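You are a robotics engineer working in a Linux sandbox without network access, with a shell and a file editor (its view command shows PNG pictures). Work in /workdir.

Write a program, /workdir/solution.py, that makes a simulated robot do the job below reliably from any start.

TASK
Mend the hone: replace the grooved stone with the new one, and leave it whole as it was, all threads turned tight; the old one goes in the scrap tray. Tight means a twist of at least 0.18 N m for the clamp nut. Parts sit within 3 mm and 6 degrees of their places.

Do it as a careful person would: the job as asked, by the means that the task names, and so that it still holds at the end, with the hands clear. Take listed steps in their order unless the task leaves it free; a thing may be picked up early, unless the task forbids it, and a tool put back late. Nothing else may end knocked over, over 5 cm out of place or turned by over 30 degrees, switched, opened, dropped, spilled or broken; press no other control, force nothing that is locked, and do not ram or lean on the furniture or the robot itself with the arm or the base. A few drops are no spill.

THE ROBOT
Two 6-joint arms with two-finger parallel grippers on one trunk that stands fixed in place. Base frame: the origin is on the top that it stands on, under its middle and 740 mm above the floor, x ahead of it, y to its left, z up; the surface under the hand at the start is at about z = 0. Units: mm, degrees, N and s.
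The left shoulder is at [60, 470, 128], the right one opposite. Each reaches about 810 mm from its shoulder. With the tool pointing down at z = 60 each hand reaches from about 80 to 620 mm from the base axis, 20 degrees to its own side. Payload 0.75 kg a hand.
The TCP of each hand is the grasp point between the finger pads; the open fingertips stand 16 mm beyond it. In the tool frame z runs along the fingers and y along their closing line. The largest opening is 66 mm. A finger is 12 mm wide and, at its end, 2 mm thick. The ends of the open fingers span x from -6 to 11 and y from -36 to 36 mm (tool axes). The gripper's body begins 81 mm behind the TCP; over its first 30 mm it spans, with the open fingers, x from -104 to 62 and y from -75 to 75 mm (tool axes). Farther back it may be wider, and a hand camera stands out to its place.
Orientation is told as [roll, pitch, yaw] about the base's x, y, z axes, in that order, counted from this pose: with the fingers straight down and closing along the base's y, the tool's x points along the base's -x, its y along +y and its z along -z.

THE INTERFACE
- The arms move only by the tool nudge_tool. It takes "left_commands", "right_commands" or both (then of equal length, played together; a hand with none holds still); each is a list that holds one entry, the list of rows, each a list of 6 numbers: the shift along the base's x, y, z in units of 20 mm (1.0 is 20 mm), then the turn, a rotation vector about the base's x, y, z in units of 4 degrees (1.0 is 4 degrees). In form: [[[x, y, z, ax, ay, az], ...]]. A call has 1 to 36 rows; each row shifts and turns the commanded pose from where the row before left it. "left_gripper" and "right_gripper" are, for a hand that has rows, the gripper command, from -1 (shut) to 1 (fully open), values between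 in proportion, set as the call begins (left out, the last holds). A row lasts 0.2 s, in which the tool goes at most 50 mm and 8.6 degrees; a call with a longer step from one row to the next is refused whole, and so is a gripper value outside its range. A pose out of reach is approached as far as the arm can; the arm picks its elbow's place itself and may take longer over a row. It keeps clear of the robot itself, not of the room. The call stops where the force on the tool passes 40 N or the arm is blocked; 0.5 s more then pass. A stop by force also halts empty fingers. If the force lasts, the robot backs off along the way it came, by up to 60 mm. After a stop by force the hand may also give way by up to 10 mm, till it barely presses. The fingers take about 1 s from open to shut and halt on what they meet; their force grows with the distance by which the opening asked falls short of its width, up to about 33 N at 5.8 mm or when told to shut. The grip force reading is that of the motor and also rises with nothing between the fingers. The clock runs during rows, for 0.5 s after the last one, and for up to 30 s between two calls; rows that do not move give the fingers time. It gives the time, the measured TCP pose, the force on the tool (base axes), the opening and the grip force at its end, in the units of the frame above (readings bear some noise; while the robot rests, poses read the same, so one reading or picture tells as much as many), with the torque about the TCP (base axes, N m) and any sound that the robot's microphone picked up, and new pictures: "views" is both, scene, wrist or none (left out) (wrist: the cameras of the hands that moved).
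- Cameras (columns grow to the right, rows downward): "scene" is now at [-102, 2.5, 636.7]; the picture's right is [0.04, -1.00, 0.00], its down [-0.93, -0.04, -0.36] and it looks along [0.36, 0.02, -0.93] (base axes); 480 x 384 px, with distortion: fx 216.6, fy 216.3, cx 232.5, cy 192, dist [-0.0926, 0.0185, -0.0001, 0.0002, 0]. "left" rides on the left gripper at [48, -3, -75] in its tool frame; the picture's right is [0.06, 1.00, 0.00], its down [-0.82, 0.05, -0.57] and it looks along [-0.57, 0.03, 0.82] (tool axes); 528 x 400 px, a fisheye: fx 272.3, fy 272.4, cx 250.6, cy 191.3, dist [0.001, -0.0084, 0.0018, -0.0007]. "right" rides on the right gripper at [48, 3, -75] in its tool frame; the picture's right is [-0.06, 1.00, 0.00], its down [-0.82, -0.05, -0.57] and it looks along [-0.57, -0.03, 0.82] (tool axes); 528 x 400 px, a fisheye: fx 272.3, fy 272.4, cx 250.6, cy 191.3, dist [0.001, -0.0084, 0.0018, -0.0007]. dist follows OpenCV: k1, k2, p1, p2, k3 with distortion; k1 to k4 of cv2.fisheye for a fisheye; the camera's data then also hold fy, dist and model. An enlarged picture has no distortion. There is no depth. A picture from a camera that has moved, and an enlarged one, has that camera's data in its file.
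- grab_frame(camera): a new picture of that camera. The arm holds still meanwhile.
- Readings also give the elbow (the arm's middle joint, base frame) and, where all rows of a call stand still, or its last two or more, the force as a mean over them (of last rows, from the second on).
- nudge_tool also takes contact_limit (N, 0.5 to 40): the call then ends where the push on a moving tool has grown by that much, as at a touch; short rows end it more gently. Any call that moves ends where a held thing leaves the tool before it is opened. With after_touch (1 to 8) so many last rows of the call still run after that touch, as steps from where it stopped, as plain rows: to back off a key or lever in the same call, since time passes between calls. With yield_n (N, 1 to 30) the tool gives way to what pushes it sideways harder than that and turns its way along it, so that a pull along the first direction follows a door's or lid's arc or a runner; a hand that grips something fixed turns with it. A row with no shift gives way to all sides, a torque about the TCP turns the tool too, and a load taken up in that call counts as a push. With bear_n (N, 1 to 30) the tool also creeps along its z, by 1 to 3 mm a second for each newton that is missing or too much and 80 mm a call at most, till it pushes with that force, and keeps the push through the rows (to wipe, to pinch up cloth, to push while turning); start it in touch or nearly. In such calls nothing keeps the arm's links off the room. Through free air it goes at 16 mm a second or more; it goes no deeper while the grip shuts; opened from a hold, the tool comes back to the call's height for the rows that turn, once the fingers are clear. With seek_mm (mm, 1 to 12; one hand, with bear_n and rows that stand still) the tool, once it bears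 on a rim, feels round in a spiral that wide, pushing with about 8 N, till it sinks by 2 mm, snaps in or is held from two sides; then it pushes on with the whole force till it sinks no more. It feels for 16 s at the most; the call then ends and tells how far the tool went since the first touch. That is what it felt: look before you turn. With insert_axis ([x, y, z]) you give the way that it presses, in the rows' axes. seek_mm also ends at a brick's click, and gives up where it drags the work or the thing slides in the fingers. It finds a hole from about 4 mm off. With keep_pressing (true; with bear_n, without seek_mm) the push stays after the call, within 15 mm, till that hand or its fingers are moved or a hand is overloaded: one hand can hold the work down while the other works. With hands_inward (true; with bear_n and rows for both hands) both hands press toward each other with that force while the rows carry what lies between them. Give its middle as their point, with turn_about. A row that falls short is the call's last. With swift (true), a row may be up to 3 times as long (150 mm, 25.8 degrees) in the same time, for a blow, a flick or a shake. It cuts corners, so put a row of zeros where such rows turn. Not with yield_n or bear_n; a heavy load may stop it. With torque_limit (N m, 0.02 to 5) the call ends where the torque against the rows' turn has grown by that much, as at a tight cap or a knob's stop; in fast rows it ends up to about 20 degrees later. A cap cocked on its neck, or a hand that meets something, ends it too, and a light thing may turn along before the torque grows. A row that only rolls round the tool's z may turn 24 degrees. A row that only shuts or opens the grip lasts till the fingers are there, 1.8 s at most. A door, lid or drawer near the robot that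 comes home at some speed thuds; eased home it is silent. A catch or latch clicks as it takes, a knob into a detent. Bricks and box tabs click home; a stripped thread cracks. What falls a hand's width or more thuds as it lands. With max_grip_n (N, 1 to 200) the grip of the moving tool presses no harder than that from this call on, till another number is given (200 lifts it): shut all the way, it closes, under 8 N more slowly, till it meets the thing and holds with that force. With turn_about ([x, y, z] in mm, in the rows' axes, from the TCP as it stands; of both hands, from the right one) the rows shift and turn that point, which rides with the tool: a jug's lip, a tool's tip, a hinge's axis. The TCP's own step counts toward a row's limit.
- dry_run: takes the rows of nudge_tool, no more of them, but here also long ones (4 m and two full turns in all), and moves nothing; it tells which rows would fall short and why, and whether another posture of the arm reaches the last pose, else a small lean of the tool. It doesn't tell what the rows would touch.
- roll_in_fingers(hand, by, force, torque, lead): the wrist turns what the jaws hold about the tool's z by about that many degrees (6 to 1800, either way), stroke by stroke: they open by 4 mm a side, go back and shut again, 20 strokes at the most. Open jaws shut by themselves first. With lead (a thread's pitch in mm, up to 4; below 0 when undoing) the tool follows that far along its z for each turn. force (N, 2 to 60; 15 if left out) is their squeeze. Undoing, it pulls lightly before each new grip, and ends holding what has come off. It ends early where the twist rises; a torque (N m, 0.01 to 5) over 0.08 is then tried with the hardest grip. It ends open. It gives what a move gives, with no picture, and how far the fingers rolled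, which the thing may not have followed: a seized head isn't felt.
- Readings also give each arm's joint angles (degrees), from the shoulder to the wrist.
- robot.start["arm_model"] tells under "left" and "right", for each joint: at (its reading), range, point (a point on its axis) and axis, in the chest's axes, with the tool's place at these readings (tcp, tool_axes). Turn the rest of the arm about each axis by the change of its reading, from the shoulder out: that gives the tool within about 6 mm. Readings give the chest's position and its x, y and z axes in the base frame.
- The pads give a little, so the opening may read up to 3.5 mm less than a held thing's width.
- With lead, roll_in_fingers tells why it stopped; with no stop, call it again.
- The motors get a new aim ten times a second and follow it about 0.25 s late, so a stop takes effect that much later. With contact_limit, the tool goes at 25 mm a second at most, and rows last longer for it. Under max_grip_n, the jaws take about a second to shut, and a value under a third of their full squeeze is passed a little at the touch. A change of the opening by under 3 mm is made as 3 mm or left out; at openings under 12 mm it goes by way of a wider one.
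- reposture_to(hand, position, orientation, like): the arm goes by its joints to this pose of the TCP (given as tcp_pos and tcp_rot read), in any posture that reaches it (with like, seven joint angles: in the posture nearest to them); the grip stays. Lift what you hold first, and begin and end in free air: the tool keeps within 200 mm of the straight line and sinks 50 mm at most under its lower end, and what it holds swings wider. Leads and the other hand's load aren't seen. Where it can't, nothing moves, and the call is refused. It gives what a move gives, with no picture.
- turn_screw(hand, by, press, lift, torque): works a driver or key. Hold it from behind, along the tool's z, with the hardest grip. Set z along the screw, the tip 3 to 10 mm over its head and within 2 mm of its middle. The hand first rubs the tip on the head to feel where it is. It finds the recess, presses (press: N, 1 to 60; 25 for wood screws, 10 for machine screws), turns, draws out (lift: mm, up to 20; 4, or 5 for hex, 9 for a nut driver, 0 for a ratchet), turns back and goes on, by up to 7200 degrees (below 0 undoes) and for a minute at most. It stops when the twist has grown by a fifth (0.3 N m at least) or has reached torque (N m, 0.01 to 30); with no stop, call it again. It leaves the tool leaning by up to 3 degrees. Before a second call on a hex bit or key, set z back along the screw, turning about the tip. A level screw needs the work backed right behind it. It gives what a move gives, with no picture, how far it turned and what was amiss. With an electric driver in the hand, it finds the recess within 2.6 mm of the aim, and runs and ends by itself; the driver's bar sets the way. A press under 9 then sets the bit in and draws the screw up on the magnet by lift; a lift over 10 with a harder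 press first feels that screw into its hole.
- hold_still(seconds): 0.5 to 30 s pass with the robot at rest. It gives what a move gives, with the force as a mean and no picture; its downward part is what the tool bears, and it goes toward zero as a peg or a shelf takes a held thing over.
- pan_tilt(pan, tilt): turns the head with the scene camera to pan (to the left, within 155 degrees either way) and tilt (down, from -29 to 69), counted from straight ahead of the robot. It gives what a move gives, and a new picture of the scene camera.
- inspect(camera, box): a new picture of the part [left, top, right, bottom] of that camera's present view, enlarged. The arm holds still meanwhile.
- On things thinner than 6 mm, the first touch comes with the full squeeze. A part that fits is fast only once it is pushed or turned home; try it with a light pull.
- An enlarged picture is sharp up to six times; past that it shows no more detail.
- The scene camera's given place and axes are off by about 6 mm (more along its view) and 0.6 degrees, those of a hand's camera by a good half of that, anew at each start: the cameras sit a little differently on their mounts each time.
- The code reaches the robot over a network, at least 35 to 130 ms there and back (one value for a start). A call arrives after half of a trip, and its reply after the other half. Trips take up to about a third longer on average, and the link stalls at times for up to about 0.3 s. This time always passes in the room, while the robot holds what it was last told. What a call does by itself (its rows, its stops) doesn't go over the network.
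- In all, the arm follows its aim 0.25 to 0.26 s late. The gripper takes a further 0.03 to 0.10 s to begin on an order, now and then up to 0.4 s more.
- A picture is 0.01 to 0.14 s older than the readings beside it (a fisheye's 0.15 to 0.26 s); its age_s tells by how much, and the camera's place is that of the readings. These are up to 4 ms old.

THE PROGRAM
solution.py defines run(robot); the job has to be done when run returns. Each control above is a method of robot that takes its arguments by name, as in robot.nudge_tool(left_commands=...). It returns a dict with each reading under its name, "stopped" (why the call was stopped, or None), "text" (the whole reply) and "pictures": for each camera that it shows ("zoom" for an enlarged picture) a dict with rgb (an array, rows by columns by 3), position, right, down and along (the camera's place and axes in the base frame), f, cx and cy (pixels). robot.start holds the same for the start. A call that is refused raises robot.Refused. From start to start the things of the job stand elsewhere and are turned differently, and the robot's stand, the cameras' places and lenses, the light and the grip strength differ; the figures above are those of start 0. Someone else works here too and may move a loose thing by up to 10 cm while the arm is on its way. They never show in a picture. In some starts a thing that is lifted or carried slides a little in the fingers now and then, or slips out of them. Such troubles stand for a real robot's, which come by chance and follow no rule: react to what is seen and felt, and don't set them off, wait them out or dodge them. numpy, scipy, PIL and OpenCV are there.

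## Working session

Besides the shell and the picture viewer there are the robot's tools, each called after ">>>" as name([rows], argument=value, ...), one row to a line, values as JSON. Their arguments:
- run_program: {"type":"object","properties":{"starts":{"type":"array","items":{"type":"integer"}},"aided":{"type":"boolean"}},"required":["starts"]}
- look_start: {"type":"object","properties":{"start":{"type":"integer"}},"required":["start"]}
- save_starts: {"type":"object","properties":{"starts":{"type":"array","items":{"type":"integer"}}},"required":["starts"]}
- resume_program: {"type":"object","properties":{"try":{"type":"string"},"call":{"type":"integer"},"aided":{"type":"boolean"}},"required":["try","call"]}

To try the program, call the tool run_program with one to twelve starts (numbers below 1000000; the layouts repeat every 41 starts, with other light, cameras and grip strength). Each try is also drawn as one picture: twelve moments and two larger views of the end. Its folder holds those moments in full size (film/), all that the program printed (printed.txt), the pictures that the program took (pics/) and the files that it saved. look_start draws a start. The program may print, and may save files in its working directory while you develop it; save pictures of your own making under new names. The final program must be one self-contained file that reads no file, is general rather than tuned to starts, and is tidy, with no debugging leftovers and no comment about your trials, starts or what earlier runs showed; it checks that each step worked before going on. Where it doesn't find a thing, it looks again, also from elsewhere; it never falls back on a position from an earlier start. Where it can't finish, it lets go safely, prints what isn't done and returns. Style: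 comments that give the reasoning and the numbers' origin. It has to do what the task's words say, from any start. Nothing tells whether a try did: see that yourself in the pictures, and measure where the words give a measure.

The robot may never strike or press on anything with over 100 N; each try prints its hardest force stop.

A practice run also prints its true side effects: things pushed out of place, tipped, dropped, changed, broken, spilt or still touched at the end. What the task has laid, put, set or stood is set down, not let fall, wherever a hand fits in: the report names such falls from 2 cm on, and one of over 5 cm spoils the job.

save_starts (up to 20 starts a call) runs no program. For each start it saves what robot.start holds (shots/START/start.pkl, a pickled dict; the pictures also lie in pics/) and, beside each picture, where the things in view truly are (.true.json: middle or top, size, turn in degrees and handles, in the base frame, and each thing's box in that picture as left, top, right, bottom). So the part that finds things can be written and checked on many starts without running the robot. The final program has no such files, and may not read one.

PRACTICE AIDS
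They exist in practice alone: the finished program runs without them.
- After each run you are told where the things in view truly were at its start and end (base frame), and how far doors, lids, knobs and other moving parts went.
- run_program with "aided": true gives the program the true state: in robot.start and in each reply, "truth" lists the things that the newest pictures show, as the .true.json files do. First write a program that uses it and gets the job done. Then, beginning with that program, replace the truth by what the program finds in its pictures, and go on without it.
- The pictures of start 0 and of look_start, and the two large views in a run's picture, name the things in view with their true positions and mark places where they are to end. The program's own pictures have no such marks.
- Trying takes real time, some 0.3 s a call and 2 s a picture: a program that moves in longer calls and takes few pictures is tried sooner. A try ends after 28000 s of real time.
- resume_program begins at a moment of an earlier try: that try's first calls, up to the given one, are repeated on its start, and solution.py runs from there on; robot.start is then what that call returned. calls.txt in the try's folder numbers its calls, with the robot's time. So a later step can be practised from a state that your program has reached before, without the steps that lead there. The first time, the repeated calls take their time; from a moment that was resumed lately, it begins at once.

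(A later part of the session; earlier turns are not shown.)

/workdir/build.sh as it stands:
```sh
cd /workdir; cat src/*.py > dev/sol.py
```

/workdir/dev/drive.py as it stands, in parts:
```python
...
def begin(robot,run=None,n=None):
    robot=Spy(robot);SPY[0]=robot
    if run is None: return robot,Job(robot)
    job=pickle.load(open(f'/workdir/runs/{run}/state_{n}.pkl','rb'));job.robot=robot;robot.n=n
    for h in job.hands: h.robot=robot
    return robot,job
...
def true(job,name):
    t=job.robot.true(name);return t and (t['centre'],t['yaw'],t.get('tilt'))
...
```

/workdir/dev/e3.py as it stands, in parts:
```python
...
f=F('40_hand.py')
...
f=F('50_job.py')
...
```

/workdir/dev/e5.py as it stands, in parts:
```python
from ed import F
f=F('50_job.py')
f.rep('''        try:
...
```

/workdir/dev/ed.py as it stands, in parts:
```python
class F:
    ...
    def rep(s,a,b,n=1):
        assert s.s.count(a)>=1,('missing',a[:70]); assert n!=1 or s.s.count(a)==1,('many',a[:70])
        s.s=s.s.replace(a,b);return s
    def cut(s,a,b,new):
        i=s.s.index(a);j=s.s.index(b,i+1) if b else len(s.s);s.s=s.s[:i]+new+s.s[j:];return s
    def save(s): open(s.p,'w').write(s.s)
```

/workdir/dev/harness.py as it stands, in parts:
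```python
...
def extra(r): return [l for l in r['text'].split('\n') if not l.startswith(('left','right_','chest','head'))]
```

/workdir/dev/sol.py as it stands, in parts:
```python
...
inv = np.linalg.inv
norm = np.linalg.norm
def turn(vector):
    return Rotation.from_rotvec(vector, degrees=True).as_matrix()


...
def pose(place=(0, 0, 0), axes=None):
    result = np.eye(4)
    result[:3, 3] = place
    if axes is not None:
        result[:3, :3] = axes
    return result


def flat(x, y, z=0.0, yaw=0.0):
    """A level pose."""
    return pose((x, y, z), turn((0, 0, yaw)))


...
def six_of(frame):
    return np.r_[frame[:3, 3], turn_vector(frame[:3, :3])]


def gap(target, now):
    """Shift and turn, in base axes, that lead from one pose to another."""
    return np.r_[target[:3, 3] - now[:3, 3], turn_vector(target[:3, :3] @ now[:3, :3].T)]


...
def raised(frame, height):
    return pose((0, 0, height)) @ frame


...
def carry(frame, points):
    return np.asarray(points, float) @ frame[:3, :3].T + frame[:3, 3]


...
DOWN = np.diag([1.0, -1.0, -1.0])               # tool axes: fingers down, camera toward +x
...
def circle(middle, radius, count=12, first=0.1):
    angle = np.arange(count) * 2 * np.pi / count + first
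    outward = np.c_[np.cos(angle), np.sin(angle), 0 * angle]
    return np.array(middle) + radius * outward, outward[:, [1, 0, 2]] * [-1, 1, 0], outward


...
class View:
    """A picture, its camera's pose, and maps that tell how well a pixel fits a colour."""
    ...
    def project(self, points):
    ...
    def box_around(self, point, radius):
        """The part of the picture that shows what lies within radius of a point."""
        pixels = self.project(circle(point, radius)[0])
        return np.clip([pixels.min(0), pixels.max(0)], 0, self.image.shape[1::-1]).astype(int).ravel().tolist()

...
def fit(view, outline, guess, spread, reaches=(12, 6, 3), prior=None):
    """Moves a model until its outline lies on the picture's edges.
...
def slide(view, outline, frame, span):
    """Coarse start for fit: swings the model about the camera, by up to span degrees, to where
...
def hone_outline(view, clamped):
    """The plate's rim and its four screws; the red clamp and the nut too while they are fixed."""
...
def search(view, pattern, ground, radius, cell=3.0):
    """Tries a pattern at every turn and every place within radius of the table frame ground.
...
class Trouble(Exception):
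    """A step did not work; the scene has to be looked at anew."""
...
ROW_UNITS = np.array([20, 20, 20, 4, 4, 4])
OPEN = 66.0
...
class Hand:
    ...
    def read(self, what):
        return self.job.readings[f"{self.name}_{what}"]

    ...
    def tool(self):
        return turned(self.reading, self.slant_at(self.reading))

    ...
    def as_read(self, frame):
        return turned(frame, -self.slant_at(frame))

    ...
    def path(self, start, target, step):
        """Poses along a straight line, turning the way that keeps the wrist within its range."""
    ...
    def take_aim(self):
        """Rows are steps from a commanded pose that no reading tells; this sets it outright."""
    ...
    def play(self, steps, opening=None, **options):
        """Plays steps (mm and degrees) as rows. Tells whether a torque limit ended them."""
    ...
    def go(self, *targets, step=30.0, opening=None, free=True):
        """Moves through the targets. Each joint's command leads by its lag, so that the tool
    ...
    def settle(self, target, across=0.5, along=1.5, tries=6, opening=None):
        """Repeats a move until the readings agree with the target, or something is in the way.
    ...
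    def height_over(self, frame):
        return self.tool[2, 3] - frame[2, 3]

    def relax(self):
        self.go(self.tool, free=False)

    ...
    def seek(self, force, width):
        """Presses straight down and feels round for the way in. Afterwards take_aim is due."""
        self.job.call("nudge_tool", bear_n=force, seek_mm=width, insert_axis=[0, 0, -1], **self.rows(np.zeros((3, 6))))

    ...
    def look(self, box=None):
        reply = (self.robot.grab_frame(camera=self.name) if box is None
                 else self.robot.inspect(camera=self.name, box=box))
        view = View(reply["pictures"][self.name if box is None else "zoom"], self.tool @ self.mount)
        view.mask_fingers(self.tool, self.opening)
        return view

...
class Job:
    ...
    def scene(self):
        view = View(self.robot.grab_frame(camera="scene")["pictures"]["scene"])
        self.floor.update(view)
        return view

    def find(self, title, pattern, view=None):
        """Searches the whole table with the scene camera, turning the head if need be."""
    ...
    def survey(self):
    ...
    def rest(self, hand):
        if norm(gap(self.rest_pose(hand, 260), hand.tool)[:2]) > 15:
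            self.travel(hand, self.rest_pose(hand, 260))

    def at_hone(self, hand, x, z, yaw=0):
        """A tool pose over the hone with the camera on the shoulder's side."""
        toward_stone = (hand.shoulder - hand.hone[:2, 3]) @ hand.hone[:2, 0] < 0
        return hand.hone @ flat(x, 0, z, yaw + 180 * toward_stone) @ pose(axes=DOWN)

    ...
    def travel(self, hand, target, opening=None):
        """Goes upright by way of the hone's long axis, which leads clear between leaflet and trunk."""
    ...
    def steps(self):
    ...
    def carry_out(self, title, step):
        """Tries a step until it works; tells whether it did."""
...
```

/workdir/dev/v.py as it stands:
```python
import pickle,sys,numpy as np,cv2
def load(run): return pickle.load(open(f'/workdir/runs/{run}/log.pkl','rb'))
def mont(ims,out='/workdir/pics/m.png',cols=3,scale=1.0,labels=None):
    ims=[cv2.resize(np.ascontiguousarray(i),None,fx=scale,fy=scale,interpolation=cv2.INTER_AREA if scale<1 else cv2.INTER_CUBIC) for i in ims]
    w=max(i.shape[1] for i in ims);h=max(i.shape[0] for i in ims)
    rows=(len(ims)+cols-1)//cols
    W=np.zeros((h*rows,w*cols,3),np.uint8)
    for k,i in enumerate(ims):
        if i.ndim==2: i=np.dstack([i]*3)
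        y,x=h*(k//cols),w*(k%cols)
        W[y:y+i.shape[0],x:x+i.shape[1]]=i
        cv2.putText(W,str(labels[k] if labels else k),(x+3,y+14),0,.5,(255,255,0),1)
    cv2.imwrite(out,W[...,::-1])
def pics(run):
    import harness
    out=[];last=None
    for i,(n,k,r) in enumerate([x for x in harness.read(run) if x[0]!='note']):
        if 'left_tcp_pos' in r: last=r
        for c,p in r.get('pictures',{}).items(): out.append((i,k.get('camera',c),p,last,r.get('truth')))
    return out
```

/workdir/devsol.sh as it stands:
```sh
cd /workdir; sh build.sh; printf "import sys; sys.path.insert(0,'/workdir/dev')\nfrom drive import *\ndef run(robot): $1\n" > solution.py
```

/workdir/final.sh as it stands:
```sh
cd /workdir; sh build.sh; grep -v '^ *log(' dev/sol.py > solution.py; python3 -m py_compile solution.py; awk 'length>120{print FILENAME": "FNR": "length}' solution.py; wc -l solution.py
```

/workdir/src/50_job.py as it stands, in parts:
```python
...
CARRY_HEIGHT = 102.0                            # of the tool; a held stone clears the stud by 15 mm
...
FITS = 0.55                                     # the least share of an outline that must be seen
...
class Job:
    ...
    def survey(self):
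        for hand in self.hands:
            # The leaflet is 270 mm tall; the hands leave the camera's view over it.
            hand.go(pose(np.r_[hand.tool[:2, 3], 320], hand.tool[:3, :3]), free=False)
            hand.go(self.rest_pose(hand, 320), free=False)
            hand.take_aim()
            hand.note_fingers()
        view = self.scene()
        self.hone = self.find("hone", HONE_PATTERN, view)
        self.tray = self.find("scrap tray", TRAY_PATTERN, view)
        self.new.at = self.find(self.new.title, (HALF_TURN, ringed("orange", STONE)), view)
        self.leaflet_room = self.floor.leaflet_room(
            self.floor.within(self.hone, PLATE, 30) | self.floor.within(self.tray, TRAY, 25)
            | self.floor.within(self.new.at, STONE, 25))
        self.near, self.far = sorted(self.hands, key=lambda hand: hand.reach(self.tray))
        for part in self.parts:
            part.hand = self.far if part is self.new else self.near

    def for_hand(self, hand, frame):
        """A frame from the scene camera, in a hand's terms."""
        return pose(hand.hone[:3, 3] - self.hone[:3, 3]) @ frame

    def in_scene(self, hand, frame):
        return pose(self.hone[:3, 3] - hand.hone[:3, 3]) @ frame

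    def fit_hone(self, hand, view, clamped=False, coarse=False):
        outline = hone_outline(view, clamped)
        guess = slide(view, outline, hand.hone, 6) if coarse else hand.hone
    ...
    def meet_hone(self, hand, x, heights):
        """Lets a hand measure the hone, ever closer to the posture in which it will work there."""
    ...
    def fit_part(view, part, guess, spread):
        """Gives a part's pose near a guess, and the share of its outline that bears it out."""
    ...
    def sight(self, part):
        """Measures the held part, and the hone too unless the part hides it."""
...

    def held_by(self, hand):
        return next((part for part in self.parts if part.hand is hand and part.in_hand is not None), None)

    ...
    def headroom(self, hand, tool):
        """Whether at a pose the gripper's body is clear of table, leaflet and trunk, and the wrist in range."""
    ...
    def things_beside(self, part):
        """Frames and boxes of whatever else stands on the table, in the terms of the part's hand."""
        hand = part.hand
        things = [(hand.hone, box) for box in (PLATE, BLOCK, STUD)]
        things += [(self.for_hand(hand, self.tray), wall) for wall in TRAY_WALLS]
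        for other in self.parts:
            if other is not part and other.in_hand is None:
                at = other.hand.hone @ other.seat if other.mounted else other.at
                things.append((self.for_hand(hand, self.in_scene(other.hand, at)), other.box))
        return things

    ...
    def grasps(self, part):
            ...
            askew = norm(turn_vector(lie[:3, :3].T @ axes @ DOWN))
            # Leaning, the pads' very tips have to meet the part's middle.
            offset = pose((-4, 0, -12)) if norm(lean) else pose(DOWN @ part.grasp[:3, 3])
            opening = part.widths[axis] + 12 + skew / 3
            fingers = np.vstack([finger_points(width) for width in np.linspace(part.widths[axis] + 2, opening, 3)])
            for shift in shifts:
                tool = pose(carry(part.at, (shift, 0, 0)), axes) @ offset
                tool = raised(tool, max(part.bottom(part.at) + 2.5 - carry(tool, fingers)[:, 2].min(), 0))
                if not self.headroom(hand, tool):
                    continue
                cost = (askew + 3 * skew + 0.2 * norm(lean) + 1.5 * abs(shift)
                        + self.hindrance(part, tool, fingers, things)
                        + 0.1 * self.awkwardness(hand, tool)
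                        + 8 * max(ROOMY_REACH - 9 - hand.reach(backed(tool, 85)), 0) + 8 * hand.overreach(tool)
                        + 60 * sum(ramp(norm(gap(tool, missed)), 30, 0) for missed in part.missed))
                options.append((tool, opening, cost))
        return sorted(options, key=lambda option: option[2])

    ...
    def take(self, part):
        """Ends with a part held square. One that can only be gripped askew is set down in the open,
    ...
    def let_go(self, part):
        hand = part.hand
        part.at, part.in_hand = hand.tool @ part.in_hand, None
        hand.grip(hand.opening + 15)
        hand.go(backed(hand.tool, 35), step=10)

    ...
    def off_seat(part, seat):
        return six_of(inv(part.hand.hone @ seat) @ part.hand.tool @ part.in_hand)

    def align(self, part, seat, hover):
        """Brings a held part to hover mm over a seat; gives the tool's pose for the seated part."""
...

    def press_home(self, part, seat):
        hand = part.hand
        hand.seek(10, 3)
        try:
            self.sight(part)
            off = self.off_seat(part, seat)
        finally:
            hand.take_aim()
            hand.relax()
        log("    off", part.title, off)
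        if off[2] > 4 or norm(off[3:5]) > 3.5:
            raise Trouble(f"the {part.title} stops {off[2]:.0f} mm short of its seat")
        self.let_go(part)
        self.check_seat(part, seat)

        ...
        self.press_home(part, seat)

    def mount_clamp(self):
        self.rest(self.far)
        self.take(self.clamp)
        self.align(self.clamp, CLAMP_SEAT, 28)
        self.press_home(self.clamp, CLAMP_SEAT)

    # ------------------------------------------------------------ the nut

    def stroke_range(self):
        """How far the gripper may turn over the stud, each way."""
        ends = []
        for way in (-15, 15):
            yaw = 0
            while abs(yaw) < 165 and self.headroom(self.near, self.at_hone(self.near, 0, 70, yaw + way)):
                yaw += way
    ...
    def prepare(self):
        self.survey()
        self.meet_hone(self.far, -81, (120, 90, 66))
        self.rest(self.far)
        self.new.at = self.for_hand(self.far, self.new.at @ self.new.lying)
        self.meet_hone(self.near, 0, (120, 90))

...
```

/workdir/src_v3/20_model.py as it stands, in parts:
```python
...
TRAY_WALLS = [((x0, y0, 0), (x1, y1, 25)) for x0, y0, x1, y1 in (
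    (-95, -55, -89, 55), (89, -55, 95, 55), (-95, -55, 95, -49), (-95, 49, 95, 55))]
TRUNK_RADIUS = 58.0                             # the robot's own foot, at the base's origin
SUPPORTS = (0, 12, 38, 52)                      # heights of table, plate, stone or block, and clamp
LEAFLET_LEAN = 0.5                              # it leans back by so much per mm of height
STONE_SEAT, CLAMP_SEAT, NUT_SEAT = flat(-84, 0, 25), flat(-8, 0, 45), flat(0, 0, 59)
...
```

View /workdir/pics/m.png

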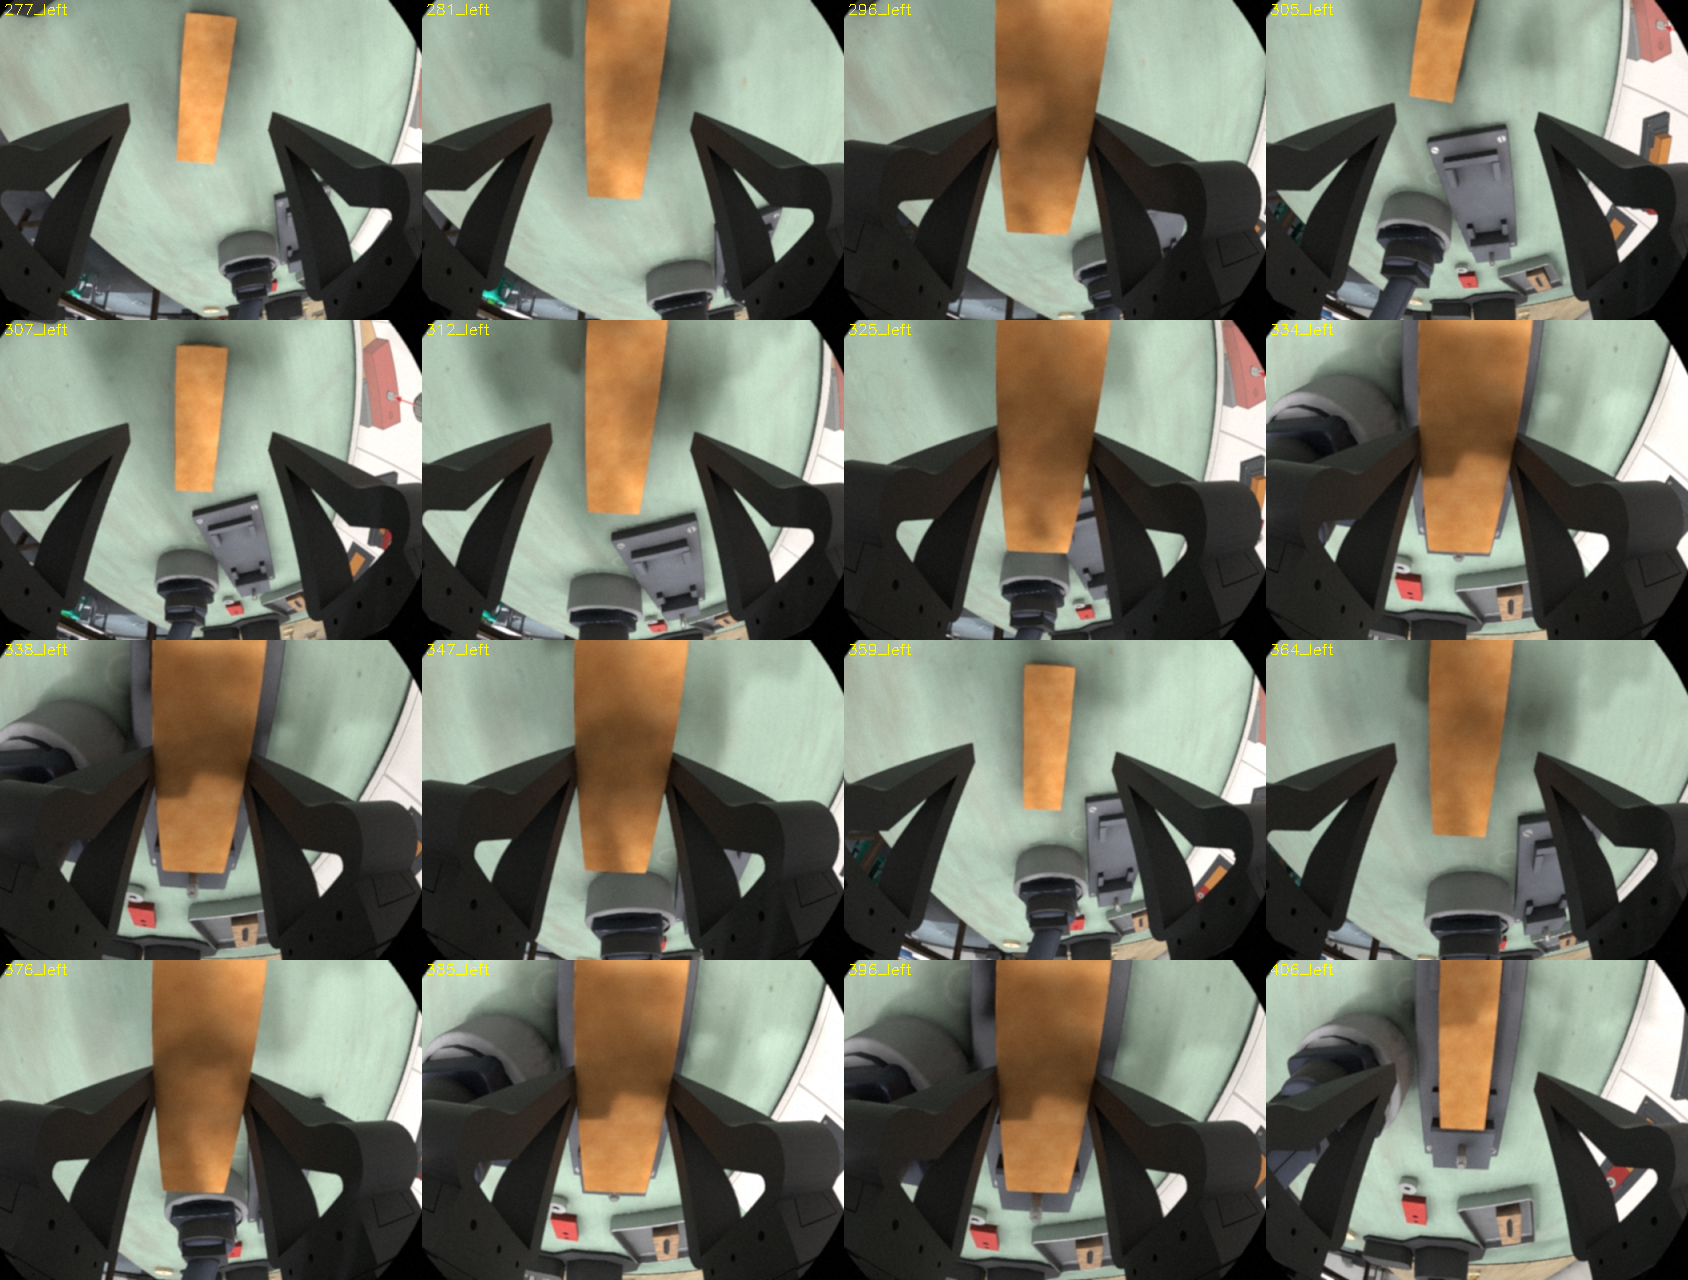

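```bash
cd /workdir/dev; cat >> drive.py <<'E'

def dry(job,hand,*targets):
    poses=[hand.as_read(f) for f in [hand.tool]+list(targets)]
    rows=[gap(b,a)/ROW_UNITS for a,b in zip(poses,poses[1:])]
    return job.robot.dry_run(**hand.rows(rows))['text']
def trunktest(robot):
    robot,job=begin(robot);job.carry_out(*job.steps()[0]);job.rest(job.near)
    for hand in (job.far,job.near):
        x=-84;job.travel(hand,job.at_hone(hand,x,102),50)
        print(hand.name,'hone',hand.hone[:3,3].round(1),'slant',hand.slant.round(1),'reading',hand.read('tcp_pos'),hand.read('tcp_rot'))
        print(dry(job,hand,*[job.at_hone(hand,x,z) for z in range(90,20,-6)])[:420])
        if hand is job.far:
            for z in range(80,30,-6):
                hand.go(job.at_hone(hand,x,z),free=False);print(z,round(hand.height_over(hand.hone),1),hand.read('ft_force'),[l[:150] for l in extra(job.readings)][1:])
            job.scene();hand.look()
            hand.go(job.at_hone(hand,x,102))
        job.rest(hand)
E
sh ../devsol.sh 'trunktest(robot)'
```

```text
(no output)
```

>>> run_program(starts=[213], aided=true)

```text
start 213: the program ran to its end; ended at 88 s after 45 calls; force stops 0; side effects: none; picture: runs/049_start213/film.png
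truly, at the start (base frame, mm): new stone middle [10.0, 279.0, 13.0], turned 66.0 degrees; stone clamp middle [95.0, -51.0, 45.0], turned -90.0 degrees; clamp nut middle [95.0, -59.0, 59.0], turned -90.0 degrees; grooved stone middle [95.0, 25.0, 25.0], turned -90.0 degrees; tray top [171.0, -273.0, 4.0], turned -72.0 degrees; honing leaflet middle [341.0, 73.0, 133.0], turned -97.0 degrees; scrap tray middle [171.0, -273.0, 13.0], turned -72.0 degrees
truly, at the end (base frame, mm): new stone middle [10.0, 279.0, 13.0], turned 66.0 degrees; stone clamp middle [95.0, -51.0, 45.0], turned -90.0 degrees; clamp nut middle [95.0, -59.0, 59.0], turned -90.0 degrees; grooved stone middle [95.0, 25.0, 25.0], turned -90.0 degrees; tray top [171.0, -273.0, 4.0], turned -72.0 degrees; scrap tray middle [171.0, -273.0, 13.0], turned -72.0 degrees; middling rawhide disc middle [155.0, -700.0, 7.0], turned -90.0 degrees; honing leaflet middle [341.0, 73.0, 133.0], turned -97.0 degrees; wide brass plate middle [65.0, -700.0, 4.0], turned -90.0 degrees
left hone [ 84.1 -68.6  -8.1] slant [-2.6  2.8  0. ] reading [88.2, 14.2, 91.2] [3.1, -2.1, -92.7]
left hand would fall short: row 8, 9, 10, 11, 12 (row 8: the arm would meet the robot's body; short by 5.0 mm and 0.0 degrees; no clear posture reaches the last pose from here; it does with the tool turned by [1.0, 30.0, -2.0] degrees about the base axes)
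80 81.1 [0.5, 1.8, -1.3] []
74 74.8 [-0.4, -0.3, -0.2] []
68 68.8 [-0.2, 1.3, -1.5] []
62 65.9 [-0.8, -0.3, 0.8] []
56 65.6 [0.2, 0.8, 1.7] []
50 65.4 [0.3, -0.4, 0.8] []
44 65.4 [-0.5, -0.8, 1.0] []
38 65.2 [-0.6, -0.3, 2.0] []
32 63.7 [0.6, 1.1, 0.3] []
right hone [ 99.  -63.2   1.1] slant [ 0. -1.  0.] reading [94.6, 21.4, 101.9] [0.3, 1.2, 93.8]
every row is in reach
```

```bash
cd /workdir/dev; python3 - <<'E'
import harness,numpy as np
from v import *
R=harness.read('049_start213')
for i,(n,k,r) in enumerate(R):
    if 27<=i<=39 and n=='nudge_tool' and 'left_commands' in k: print(i,r['left_tcp_pos'],r['left_tcp_rot'],r['left_gripper_width'],harness.extra(r),(np.sum(k['left_commands'][0],0)*[20,20,20,4,4,4]).round(1))
P=pics('049_start213');ims=[(i,p['rgb']) for i,c,p,l,t in P if i>30]
a=ims[0][1];mont([cv2.resize(a[150:290,160:320],None,fx=4,fy=4,interpolation=cv2.INTER_CUBIC),cv2.resize(ims[1][1],None,fx=1.4,fy=1.4)],cols=2)
E
```

```text
28 [88.2, 14.2, 91.2] [3.1, -2.1, -92.7] 49.9 ['t: 57.0'] [-163.5 -420.6 -157.5   -1.1   -5.2  -92.6]
30 [87.4, 16.1, 73.0] [2.8, -2.4, -92.7] 49.9 ['t: 58.6'] [  0.1   0.5 -19.8  -0.3   0.1  -0. ]
31 [89.0, 15.7, 66.7] [2.8, -2.5, -92.7] 49.9 ['t: 60.0'] [ 0.  -0.1 -6.  -0.   0.  -0. ]
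32 [89.0, 16.8, 60.7] [2.7, -2.3, -92.7] 49.9 ['t: 61.5'] [ 0.  -0.2 -6.  -0.   0.  -0. ]
33 [88.7, 15.0, 57.8] [2.7, -2.9, -92.7] 49.9 ['t: 62.2'] [ 0.  -0.1 -6.  -0.   0.  -0. ]
34 [88.7, 15.1, 57.5] [2.7, -2.9, -92.7] 49.9 ['t: 63.0'] [ 0.  -0.1 -6.   0.  -0.   0. ]
35 [88.7, 15.2, 57.3] [2.7, -2.8, -92.7] 49.9 ['t: 63.7'] [ 0.  -0.2 -6.  -0.   0.  -0. ]
36 [88.7, 15.3, 57.3] [2.7, -2.8, -92.7] 49.9 ['t: 64.5'] [ 0.  -0.1 -6.   0.  -0.   0. ]
37 [88.7, 15.4, 57.1] [2.7, -2.8, -92.7] 49.9 ['t: 65.2'] [ 0.  -0.1 -6.  -0.   0.  -0. ]
38 [88.4, 18.7, 55.6] [2.6, -1.7, -92.6] 49.9 ['t: 66.2'] [ 0.  -0.1 -6.  -0.  -0.  -0. ]
```

View /workdir/pics/m.png

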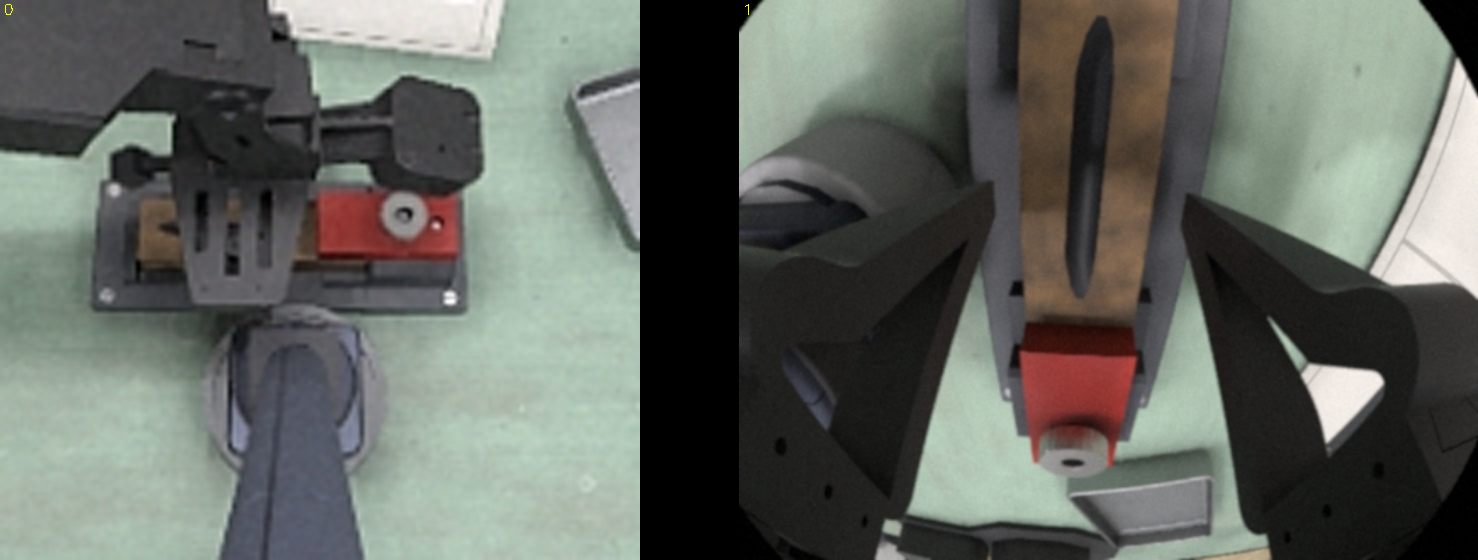

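```bash
cd /workdir/dev; cat >> drive.py <<'E'

def margintest(robot):
    import re
    robot,job=begin(robot);job.survey();hand=job.hands[0];hand.hone=job.hone
    def at(x,y,z,lean=0): return flat(x,y,z,90)@pose(axes=turn((0,lean,0))@DOWN)
    job.travel(hand,at(90,0,100),36)
    for opening,x,y,lean in [(36,75,0,0),(36,80,0,0),(36,85,0,0),(36,90,0,0),(36,95,0,0),(44,85,0,0),(44,90,0,0),(50,85,0,0),(50,90,0,0),(50,95,0,0),(36,85,15,0),(36,85,30,0),(36,85,45,0),(36,80,45,0),(36,80,60,0),(50,85,45,0),(50,85,60,0),(36,85,15,15),(36,85,15,-15)]:
        hand.go(at(x,y,90,lean),opening=opening);hand.settle(at(x,y,90,lean),across=1);hand.take_aim()
        z0=hand.tool[2,3];rows=[[0,0,-2,0,0,0]]*35
        t=robot.dry_run(**hand.rows(np.array(rows)/ROW_UNITS))['text'];m=re.search(r'row (\d+)',t[t.find('fall short'):]) if 'fall short' in t else None
        hand.play(rows)
        print(opening,x,y,lean,'dry z',m and round(z0-2*int(m[1])),'real',hand.read('tcp_pos'),hand.read('ft_force'))
        hand.take_aim();hand.go(raised(hand.tool,90-hand.tool[2,3]),free=False)
E
sh ../devsol.sh 'margintest(robot)'; python3 - <<'E'
import json,glob,collections
c=collections.Counter()
for s in range(41):
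    t=json.load(open(glob.glob(f'/workdir/shots/{s}/pics/*scene*.true.json')[0]))['things']
    n=next((x for x in t if x['name']=='clamp nut'),None);c[n and tuple(n['centre'][:2])]+=1
print(c)
E
grep -h "search red solid" ../runs/046*/log.txt | wc -l; python3 - <<'E'
import pickle,glob,sys,numpy as np
sys.path.insert(0,'/workdir/dev')
import drive,harness,os
o=[]
for d in sorted(glob.glob('/workdir/runs/04[2-7]_*')):
    fs=sorted(glob.glob(d+'/state_*.pkl'),key=lambda f:int(f.split('_')[-1][:-4]))
    if not fs or not os.path.exists(d+'/spy.pkl'): continue
    try:
        j=pickle.load(open(fs[0],'rb'));st=pickle.load(open(d+'/spy.pkl','rb'))[2];n=next(t for t in st['truth'] if t['name']=='clamp nut')['centre']
        o+=[np.r_[h.hone[0,3]-n[0],h.hone[2,3]] for h in j.hands]
    except Exception as e: pass
o=np.array(o);print(len(o),o.mean(0),o.std(0),np.sort(o[:,0]).round()[:8])
E
```

```text
Counter({(145.0, -9.0): 31, (95.0, -9.0): 4, (95.0, -59.0): 3, (105.0, 59.0): 2, (155.0, 9.0): 1})
37
54 [-1.83  0.24] [11.94  2.62] [-59. -59. -11. -10.  -5.  -5.  -5.  -5.]
```

>>> run_program(starts=[209], aided=true)

```text
start 209: the program ran to its end; ended at 335 s after 181 calls; force stops 0; side effects: none; picture: runs/050_start209/film.png
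truly, at the start (base frame, mm): new stone middle [274.0, -413.0, 13.0], turned -154.0 degrees; stone clamp middle [155.0, 1.0, 45.0], turned 90.0 degrees; clamp nut middle [155.0, 9.0, 59.0], turned 90.0 degrees; grooved stone middle [155.0, -75.0, 25.0], turned 90.0 degrees; tray top [49.0, 192.0, 4.0], turned 82.0 degrees; scrap tray middle [49.0, 192.0, 13.0], turned 82.0 degrees
truly, at the end (base frame, mm): new stone middle [274.0, -413.0, 13.0], turned -154.0 degrees; stone clamp middle [155.0, 1.0, 45.0], turned 90.0 degrees; clamp nut middle [155.0, 9.0, 59.0], turned 90.0 degrees; grooved stone middle [155.0, -75.0, 25.0], turned 90.0 degrees; tray top [49.0, 192.0, 4.0], turned 82.0 degrees; scrap tray middle [49.0, 192.0, 13.0], turned 82.0 degrees; honing leaflet middle [-167.0, -121.0, 133.0], turned 89.0 degrees
36 75 0 0 dry z None real [75.7, 2.4, 72.5] [0.5, 0.2, 0.6]
36 80 0 0 dry z None real [79.4, 1.5, 59.6] [-0.1, -0.1, 1.8]
36 85 0 0 dry z None real [84.9, 2.7, 44.5] [0.0, 0.2, 1.8]
36 90 0 0 dry z None real [90.0, 1.2, 28.7] [0.0, -0.7, 0.7]
36 95 0 0 dry z None real [94.2, 0.4, 29.3] [-1.0, 1.5, 7.8]
44 85 0 0 dry z None real [85.1, 2.2, 43.2] [-0.8, -0.1, 0.8]
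44 90 0 0 dry z None real [88.9, 2.8, 33.3] [-0.8, 0.6, 0.6]
50 85 0 0 dry z None real [84.8, 2.3, 49.5] [-0.7, 0.3, 0.7]
50 90 0 0 dry z None real [89.4, 2.2, 38.4] [-0.6, -0.2, 1.3]
50 95 0 0 dry z None real [89.3, 0.3, 29.5] [-1.3, -0.7, 4.3]
  [89] stopped: stopped (left hand): the arm was blocked (hand on the robot's body); the commanded pose is now the measured one
36 85 15 0 dry z None real [85.1, 18.0, 49.4] [0.8, 1.5, 1.2]
36 85 30 0 dry z None real [85.0, 31.9, 34.8] [-0.1, 0.5, 2.0]
36 85 45 0 dry z None real [84.6, 46.9, 18.9] [-0.6, -0.7, 0.8]
36 80 45 0 dry z None real [79.1, 47.4, 26.5] [-0.6, 0.5, 1.0]
36 80 60 0 dry z None real [79.5, 61.8, 17.2] [-0.8, 1.3, 6.8]
50 85 45 0 dry z None real [83.9, 46.6, 29.0] [0.1, -0.1, 0.7]
50 85 60 0 dry z None real [84.0, 61.8, 17.9] [-0.6, 0.0, 1.0]
36 85 15 15 dry z None real [85.2, 15.8, 29.8] [-0.6, 0.4, 1.3]
36 85 15 -15 dry z None real [85.4, 17.5, 43.4] [-0.2, -0.3, 1.4]
```

```bash
cd /workdir/dev; cat > rails.py <<'E'
from v import *
from sol import *
import json
ims=[]
for n in ('305_left','312_left','359_left'):
    j=json.load(open(f'/workdir/runs/048_start213/pics/{n}.json'));j['rgb']=cv2.imread(f'/workdir/runs/048_start213/pics/{n}.png')[...,::-1]
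    if 'f' not in j: j['f']=j['fx']
    view=View(j);H=flat(84,-68,-8,-90);o=hone_outline(view,False)
    H,s=fit(view,o,slide(view,o,H,8),[20,20,20,4,4,6],(14,8,4,3));print(s,six_of(H).round(1))
    b=view.box_around(carry(H,(-100,0,12)),105);Z=5
    im=cv2.resize(np.ascontiguousarray(j['rgb'][b[1]:b[3],b[0]:b[2]]),None,fx=Z,fy=Z,interpolation=cv2.INTER_CUBIC);im=(255*(im/255.)**.6).astype(np.uint8)
    for x in range(-150,-19,10):
        for z,col in ((12,(255,0,0)),(22,(0,255,0))):
            for y in (-20,20):
                q=(view.project(carry(H,(x,y,z)))-b[:2]+.5)*Z;cv2.circle(im,tuple(q.round().astype(int).tolist()),2,col,-1)
        if x%30==0: cv2.putText(im,str(x),tuple((q+[8,0]).round().astype(int).tolist()),0,.45,(255,255,0),1)
    ims.append(im)
mont(ims[:2],cols=2)
E
python3 rails.py
```

```text
0.7471910112359551 [ 85.7 -75.9   4.9   1.9  -2.3 -92.7]
0.7055555555555556 [ 76.8 -82.4   8.2   1.2  -2.9 -93.2]
0.42105263157894735 [ 80.4 -83.2  13.3   1.4  -2.6 -92.2]
```

View /workdir/pics/m.png

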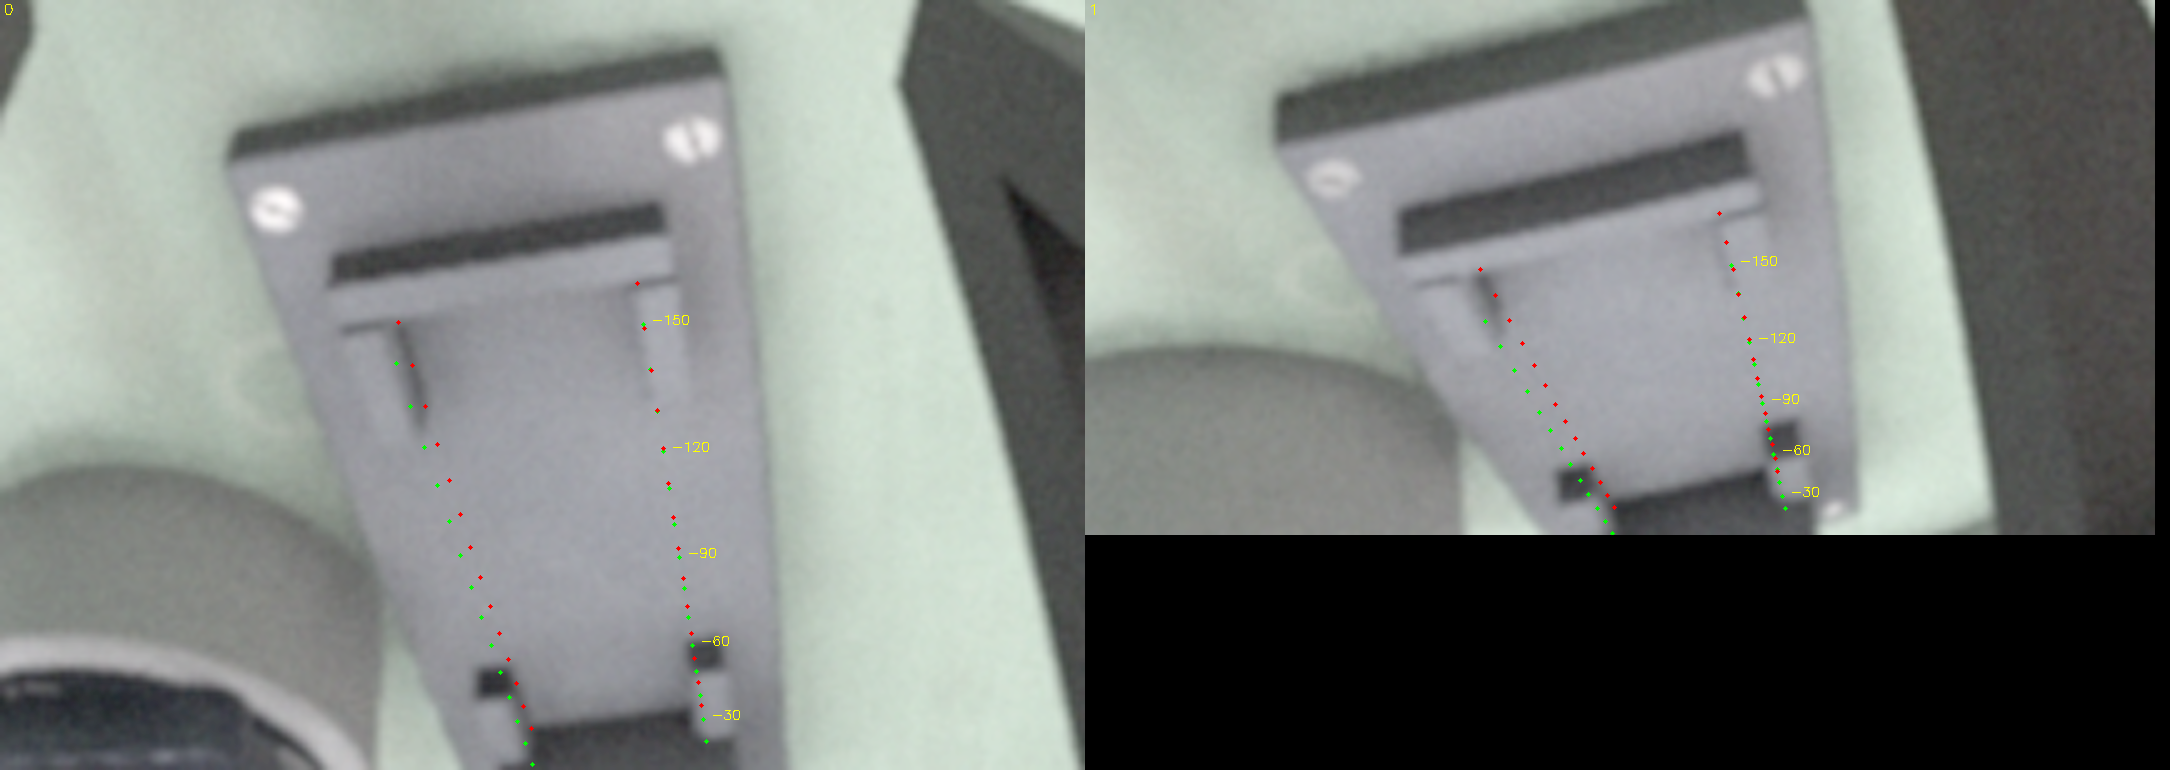

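```bash
cd /workdir/dev; cat > e6.py <<'E'
from ed import F
f=F('20_model.py')
f.rep('''SUPPORTS =''','''TRUNK_BAR = ((-57, -24, 0), (57, 24, 70))       # four such, crossed, fill what the arms keep clear of there
SUPPORTS =''')
f.save()
f=F('50_job.py')
f.rep('''            part.hand = self.far if part is self.new else self.near

''','''            part.hand = self.far if part is self.new else self.near
        # The arms keep the tool about 90 mm from the trunk's axis at the stone's height, going by readings
        # that may be 15 mm off. So near the trunk the stones are held off centre, just short of the rails.
        seat = (self.hone @ STONE_SEAT)[:2]
        if norm(seat[:, 3]) < 116:
            outward = np.sign(seat[:, 3] @ seat[:, 0])
            for part in (self.old, self.new):
                way = np.sign(self.at_hone_yaw(part.hand) == 0)
                part.grasp = pose((-3 + 29 * outward * way, 0, 13), DOWN)

''')
f.save()
E
grep -n "at_hone(" ../src/50_job.py | cut -c1-160
```

```text
127:        self.travel(hand, self.at_hone(hand, x, 150))
135:            hand.go(self.at_hone(hand, x, z))
291:    def at_hone(self, hand, x, z, yaw=0):
327:        return abs(hand.twist(tool) - hand.twist(self.at_hone(hand, 0, 0)))
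487:            self.travel(hand, self.at_hone(hand, (part.seat @ part.grasp)[0, 3], CARRY_HEIGHT), OPEN)
631:        self.travel(hand, self.at_hone(hand, seat[0, 3], CARRY_HEIGHT), OPEN)
666:            while abs(yaw) < 165 and self.headroom(self.near, self.at_hone(self.near, 0, 70, yaw + way)):
673:        return -yaw_of(inv(self.at_hone(self.near, 0, 0)) @ self.near.tool)
678:        if norm(gap(self.at_hone(hand, 0, 80), hand.tool)[:3]) > 12:
679:            self.travel(hand, self.at_hone(hand, 0, CARRY_HEIGHT), OPEN)
681:            hand.settle(self.at_hone(hand, 0, 95), opening=NUT_OPENING)
686:        hand.settle(self.at_hone(hand, 0, (NUT_SEAT @ self.nut.grasp)[2, 3] + self.rise, yaw) @ pose((-aside, 0, 0)))
736:            seat = inv(hand.hone) @ self.at_hone(hand, 0, NUT_SEAT[2, 3]) @ pose(axes=DOWN)
```

```bash
cd /workdir/dev; cat > e6.py <<'E'
from ed import F
f=F('20_model.py')
f.rep('''SUPPORTS =''','''TRUNK_BAR = ((-57, -24, 0), (57, 24, 70))       # four such, crossed, fill what the arms keep clear of there
SUPPORTS =''')
f.save()
f=F('50_job.py')
f.rep('''            part.hand = self.far if part is self.new else self.near

''','''            part.hand = self.far if part is self.new else self.near
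        # At the stone's height the arms keep the tool about 90 mm from the trunk's axis, going by readings
        # that may be 15 mm off. So near the trunk a stone is held off centre, just short of the seat's rails.
        for part in (self.old, self.new):
            part.seat = STONE_SEAT @ flat(0, 0, 0, self.facing(part.hand))
            along, _, _, middle = (self.hone @ part.seat)[:2].T
            if norm(middle) < 116:
                part.grasp = pose((-3 + 29 * np.sign(middle @ along), 0, 13), DOWN)

''')
f.cut('''    def at_hone(self''','''    def held_by''','''    def facing(self, hand):
        """The turn over the hone that brings a hand's camera to its shoulder's side."""
        return 180 * ((hand.shoulder - self.hone[:2, 3]) @ self.hone[:2, 0] < 0)

    def at_hone(self, hand, x, z, yaw=0):
        """A tool pose over the hone, turned by yaw from the way the hand faces there."""
        return hand.hone @ flat(x, 0, z, yaw + self.facing(hand)) @ pose(axes=DOWN)

''')
f.rep('''        things += [(self.for_hand(hand, self.tray), wall) for wall in TRAY_WALLS]
''','''        things += [(self.for_hand(hand, self.tray), wall) for wall in TRAY_WALLS]
        things += [(flat(0, 0, 0, yaw), TRUNK_BAR) for yaw in range(0, 180, 45)]
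''')
f.rep('''                if not self.headroom(hand, tool):
                    continue
                cost''','''                pads = carry(inv(part.at) @ tool, (4, 0, 12))
                if abs(pads[0]) > 0.75 * part.box[1][0] or not self.headroom(hand, tool):
                    continue
                cost''')
f.cut('''    def press_home(self''','''    # ------------------------------------------------------------ the nut''','''    def press_home(self, part):
        hand = part.hand
        hand.seek(10, 3)
        try:
            self.sight(part)
            off = self.off_seat(part, part.seat)
        finally:
            hand.take_aim()
            hand.relax()
        log("    off", part.title, off)
        if off[2] > 4 or norm(off[3:5]) > 3.5:
            raise Trouble(f"the {part.title} stops {off[2]:.0f} mm short of its seat")
        self.let_go(part)
        if not self.seated(part):
            raise Trouble(f"the {part.title} does not sit in its place")

    def seated(self, part):
        """Looks from above whether a part that was let go sits in its place, within the task's 3 mm and 6 degrees."""
        hand = part.hand
        self.travel(hand, self.at_hone(hand, part.seat[0, 3], CARRY_HEIGHT), OPEN)
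        view = hand.look()
        self.fit_hone(hand, view)
        frame, share = self.fit_part(view, part, hand.hone @ part.seat, [8, 8, 8, 1, 5, 5])
        off = six_of(inv(hand.hone @ part.seat) @ frame)
        log("    seen", part.title, off)
        part.mounted = share > FITS and norm(off[:2]) < 3 and abs(off[2]) < 5 and norm(off[3:]) < 6
        return part.mounted

    def mount_stone(self):
        hand, part = self.far, self.new
        self.rest(self.near)
        if part.mounted and self.seated(part):
            return
        self.take(part)
        # The block's top comes first, 26 mm over the seat; the stone passes it 2 mm clear.
        target = self.align(part, flat(-2, 0) @ part.seat, 31)
        hand.go(raised(target, 20), step=4)
        hand.settle(raised(hand.hone @ flat(0.5, 0) @ part.seat @ inv(part.in_hand), 15), tries=3)
        self.press_home(part)

    def mount_clamp(self):
        part = self.clamp
        self.rest(self.far)
        if part.mounted and self.seated(part):
            return
        self.take(part)
        self.align(part, part.seat, 28)
        self.press_home(part)

''')
f.rep("self.meet_hone(self.far, -81, (120, 90, 66))","self.meet_hone(self.far, (self.new.seat @ self.new.grasp)[0, 3], (120, 90, 66))")
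f.save()
E
python3 e6.py; sh ../final.sh; python3 unused.py; python3 - <<'E'
import json,glob
L={}
for s in range(41):
    t=json.load(open(glob.glob(f'/workdir/shots/{s}/pics/*scene*.true.json')[0]))['things']
    n=next((x for x in t if x['name']=='clamp nut'),None);L.setdefault(tuple(n['centre'][:2]),[]).append(s)
print({k:v for k,v in L.items() if len(v)<10})
E
sh ../devsol.sh 'whole(robot)'
```

```text
1838 solution.py
once: []
unknown: set()
{'table': 6, 'solid': 5, 'grey': 2, 'face': 4, 'pale': 2, 'steel': 3, 'red': 4, 'orange': 3, 'brown': 4, 'bright': 3, 'black': 3}
{(95.0, -59.0): [0, 8, 40], (155.0, 9.0): [4], (105.0, 59.0): [6, 27], (95.0, -9.0): [10, 12, 14, 25]}
```

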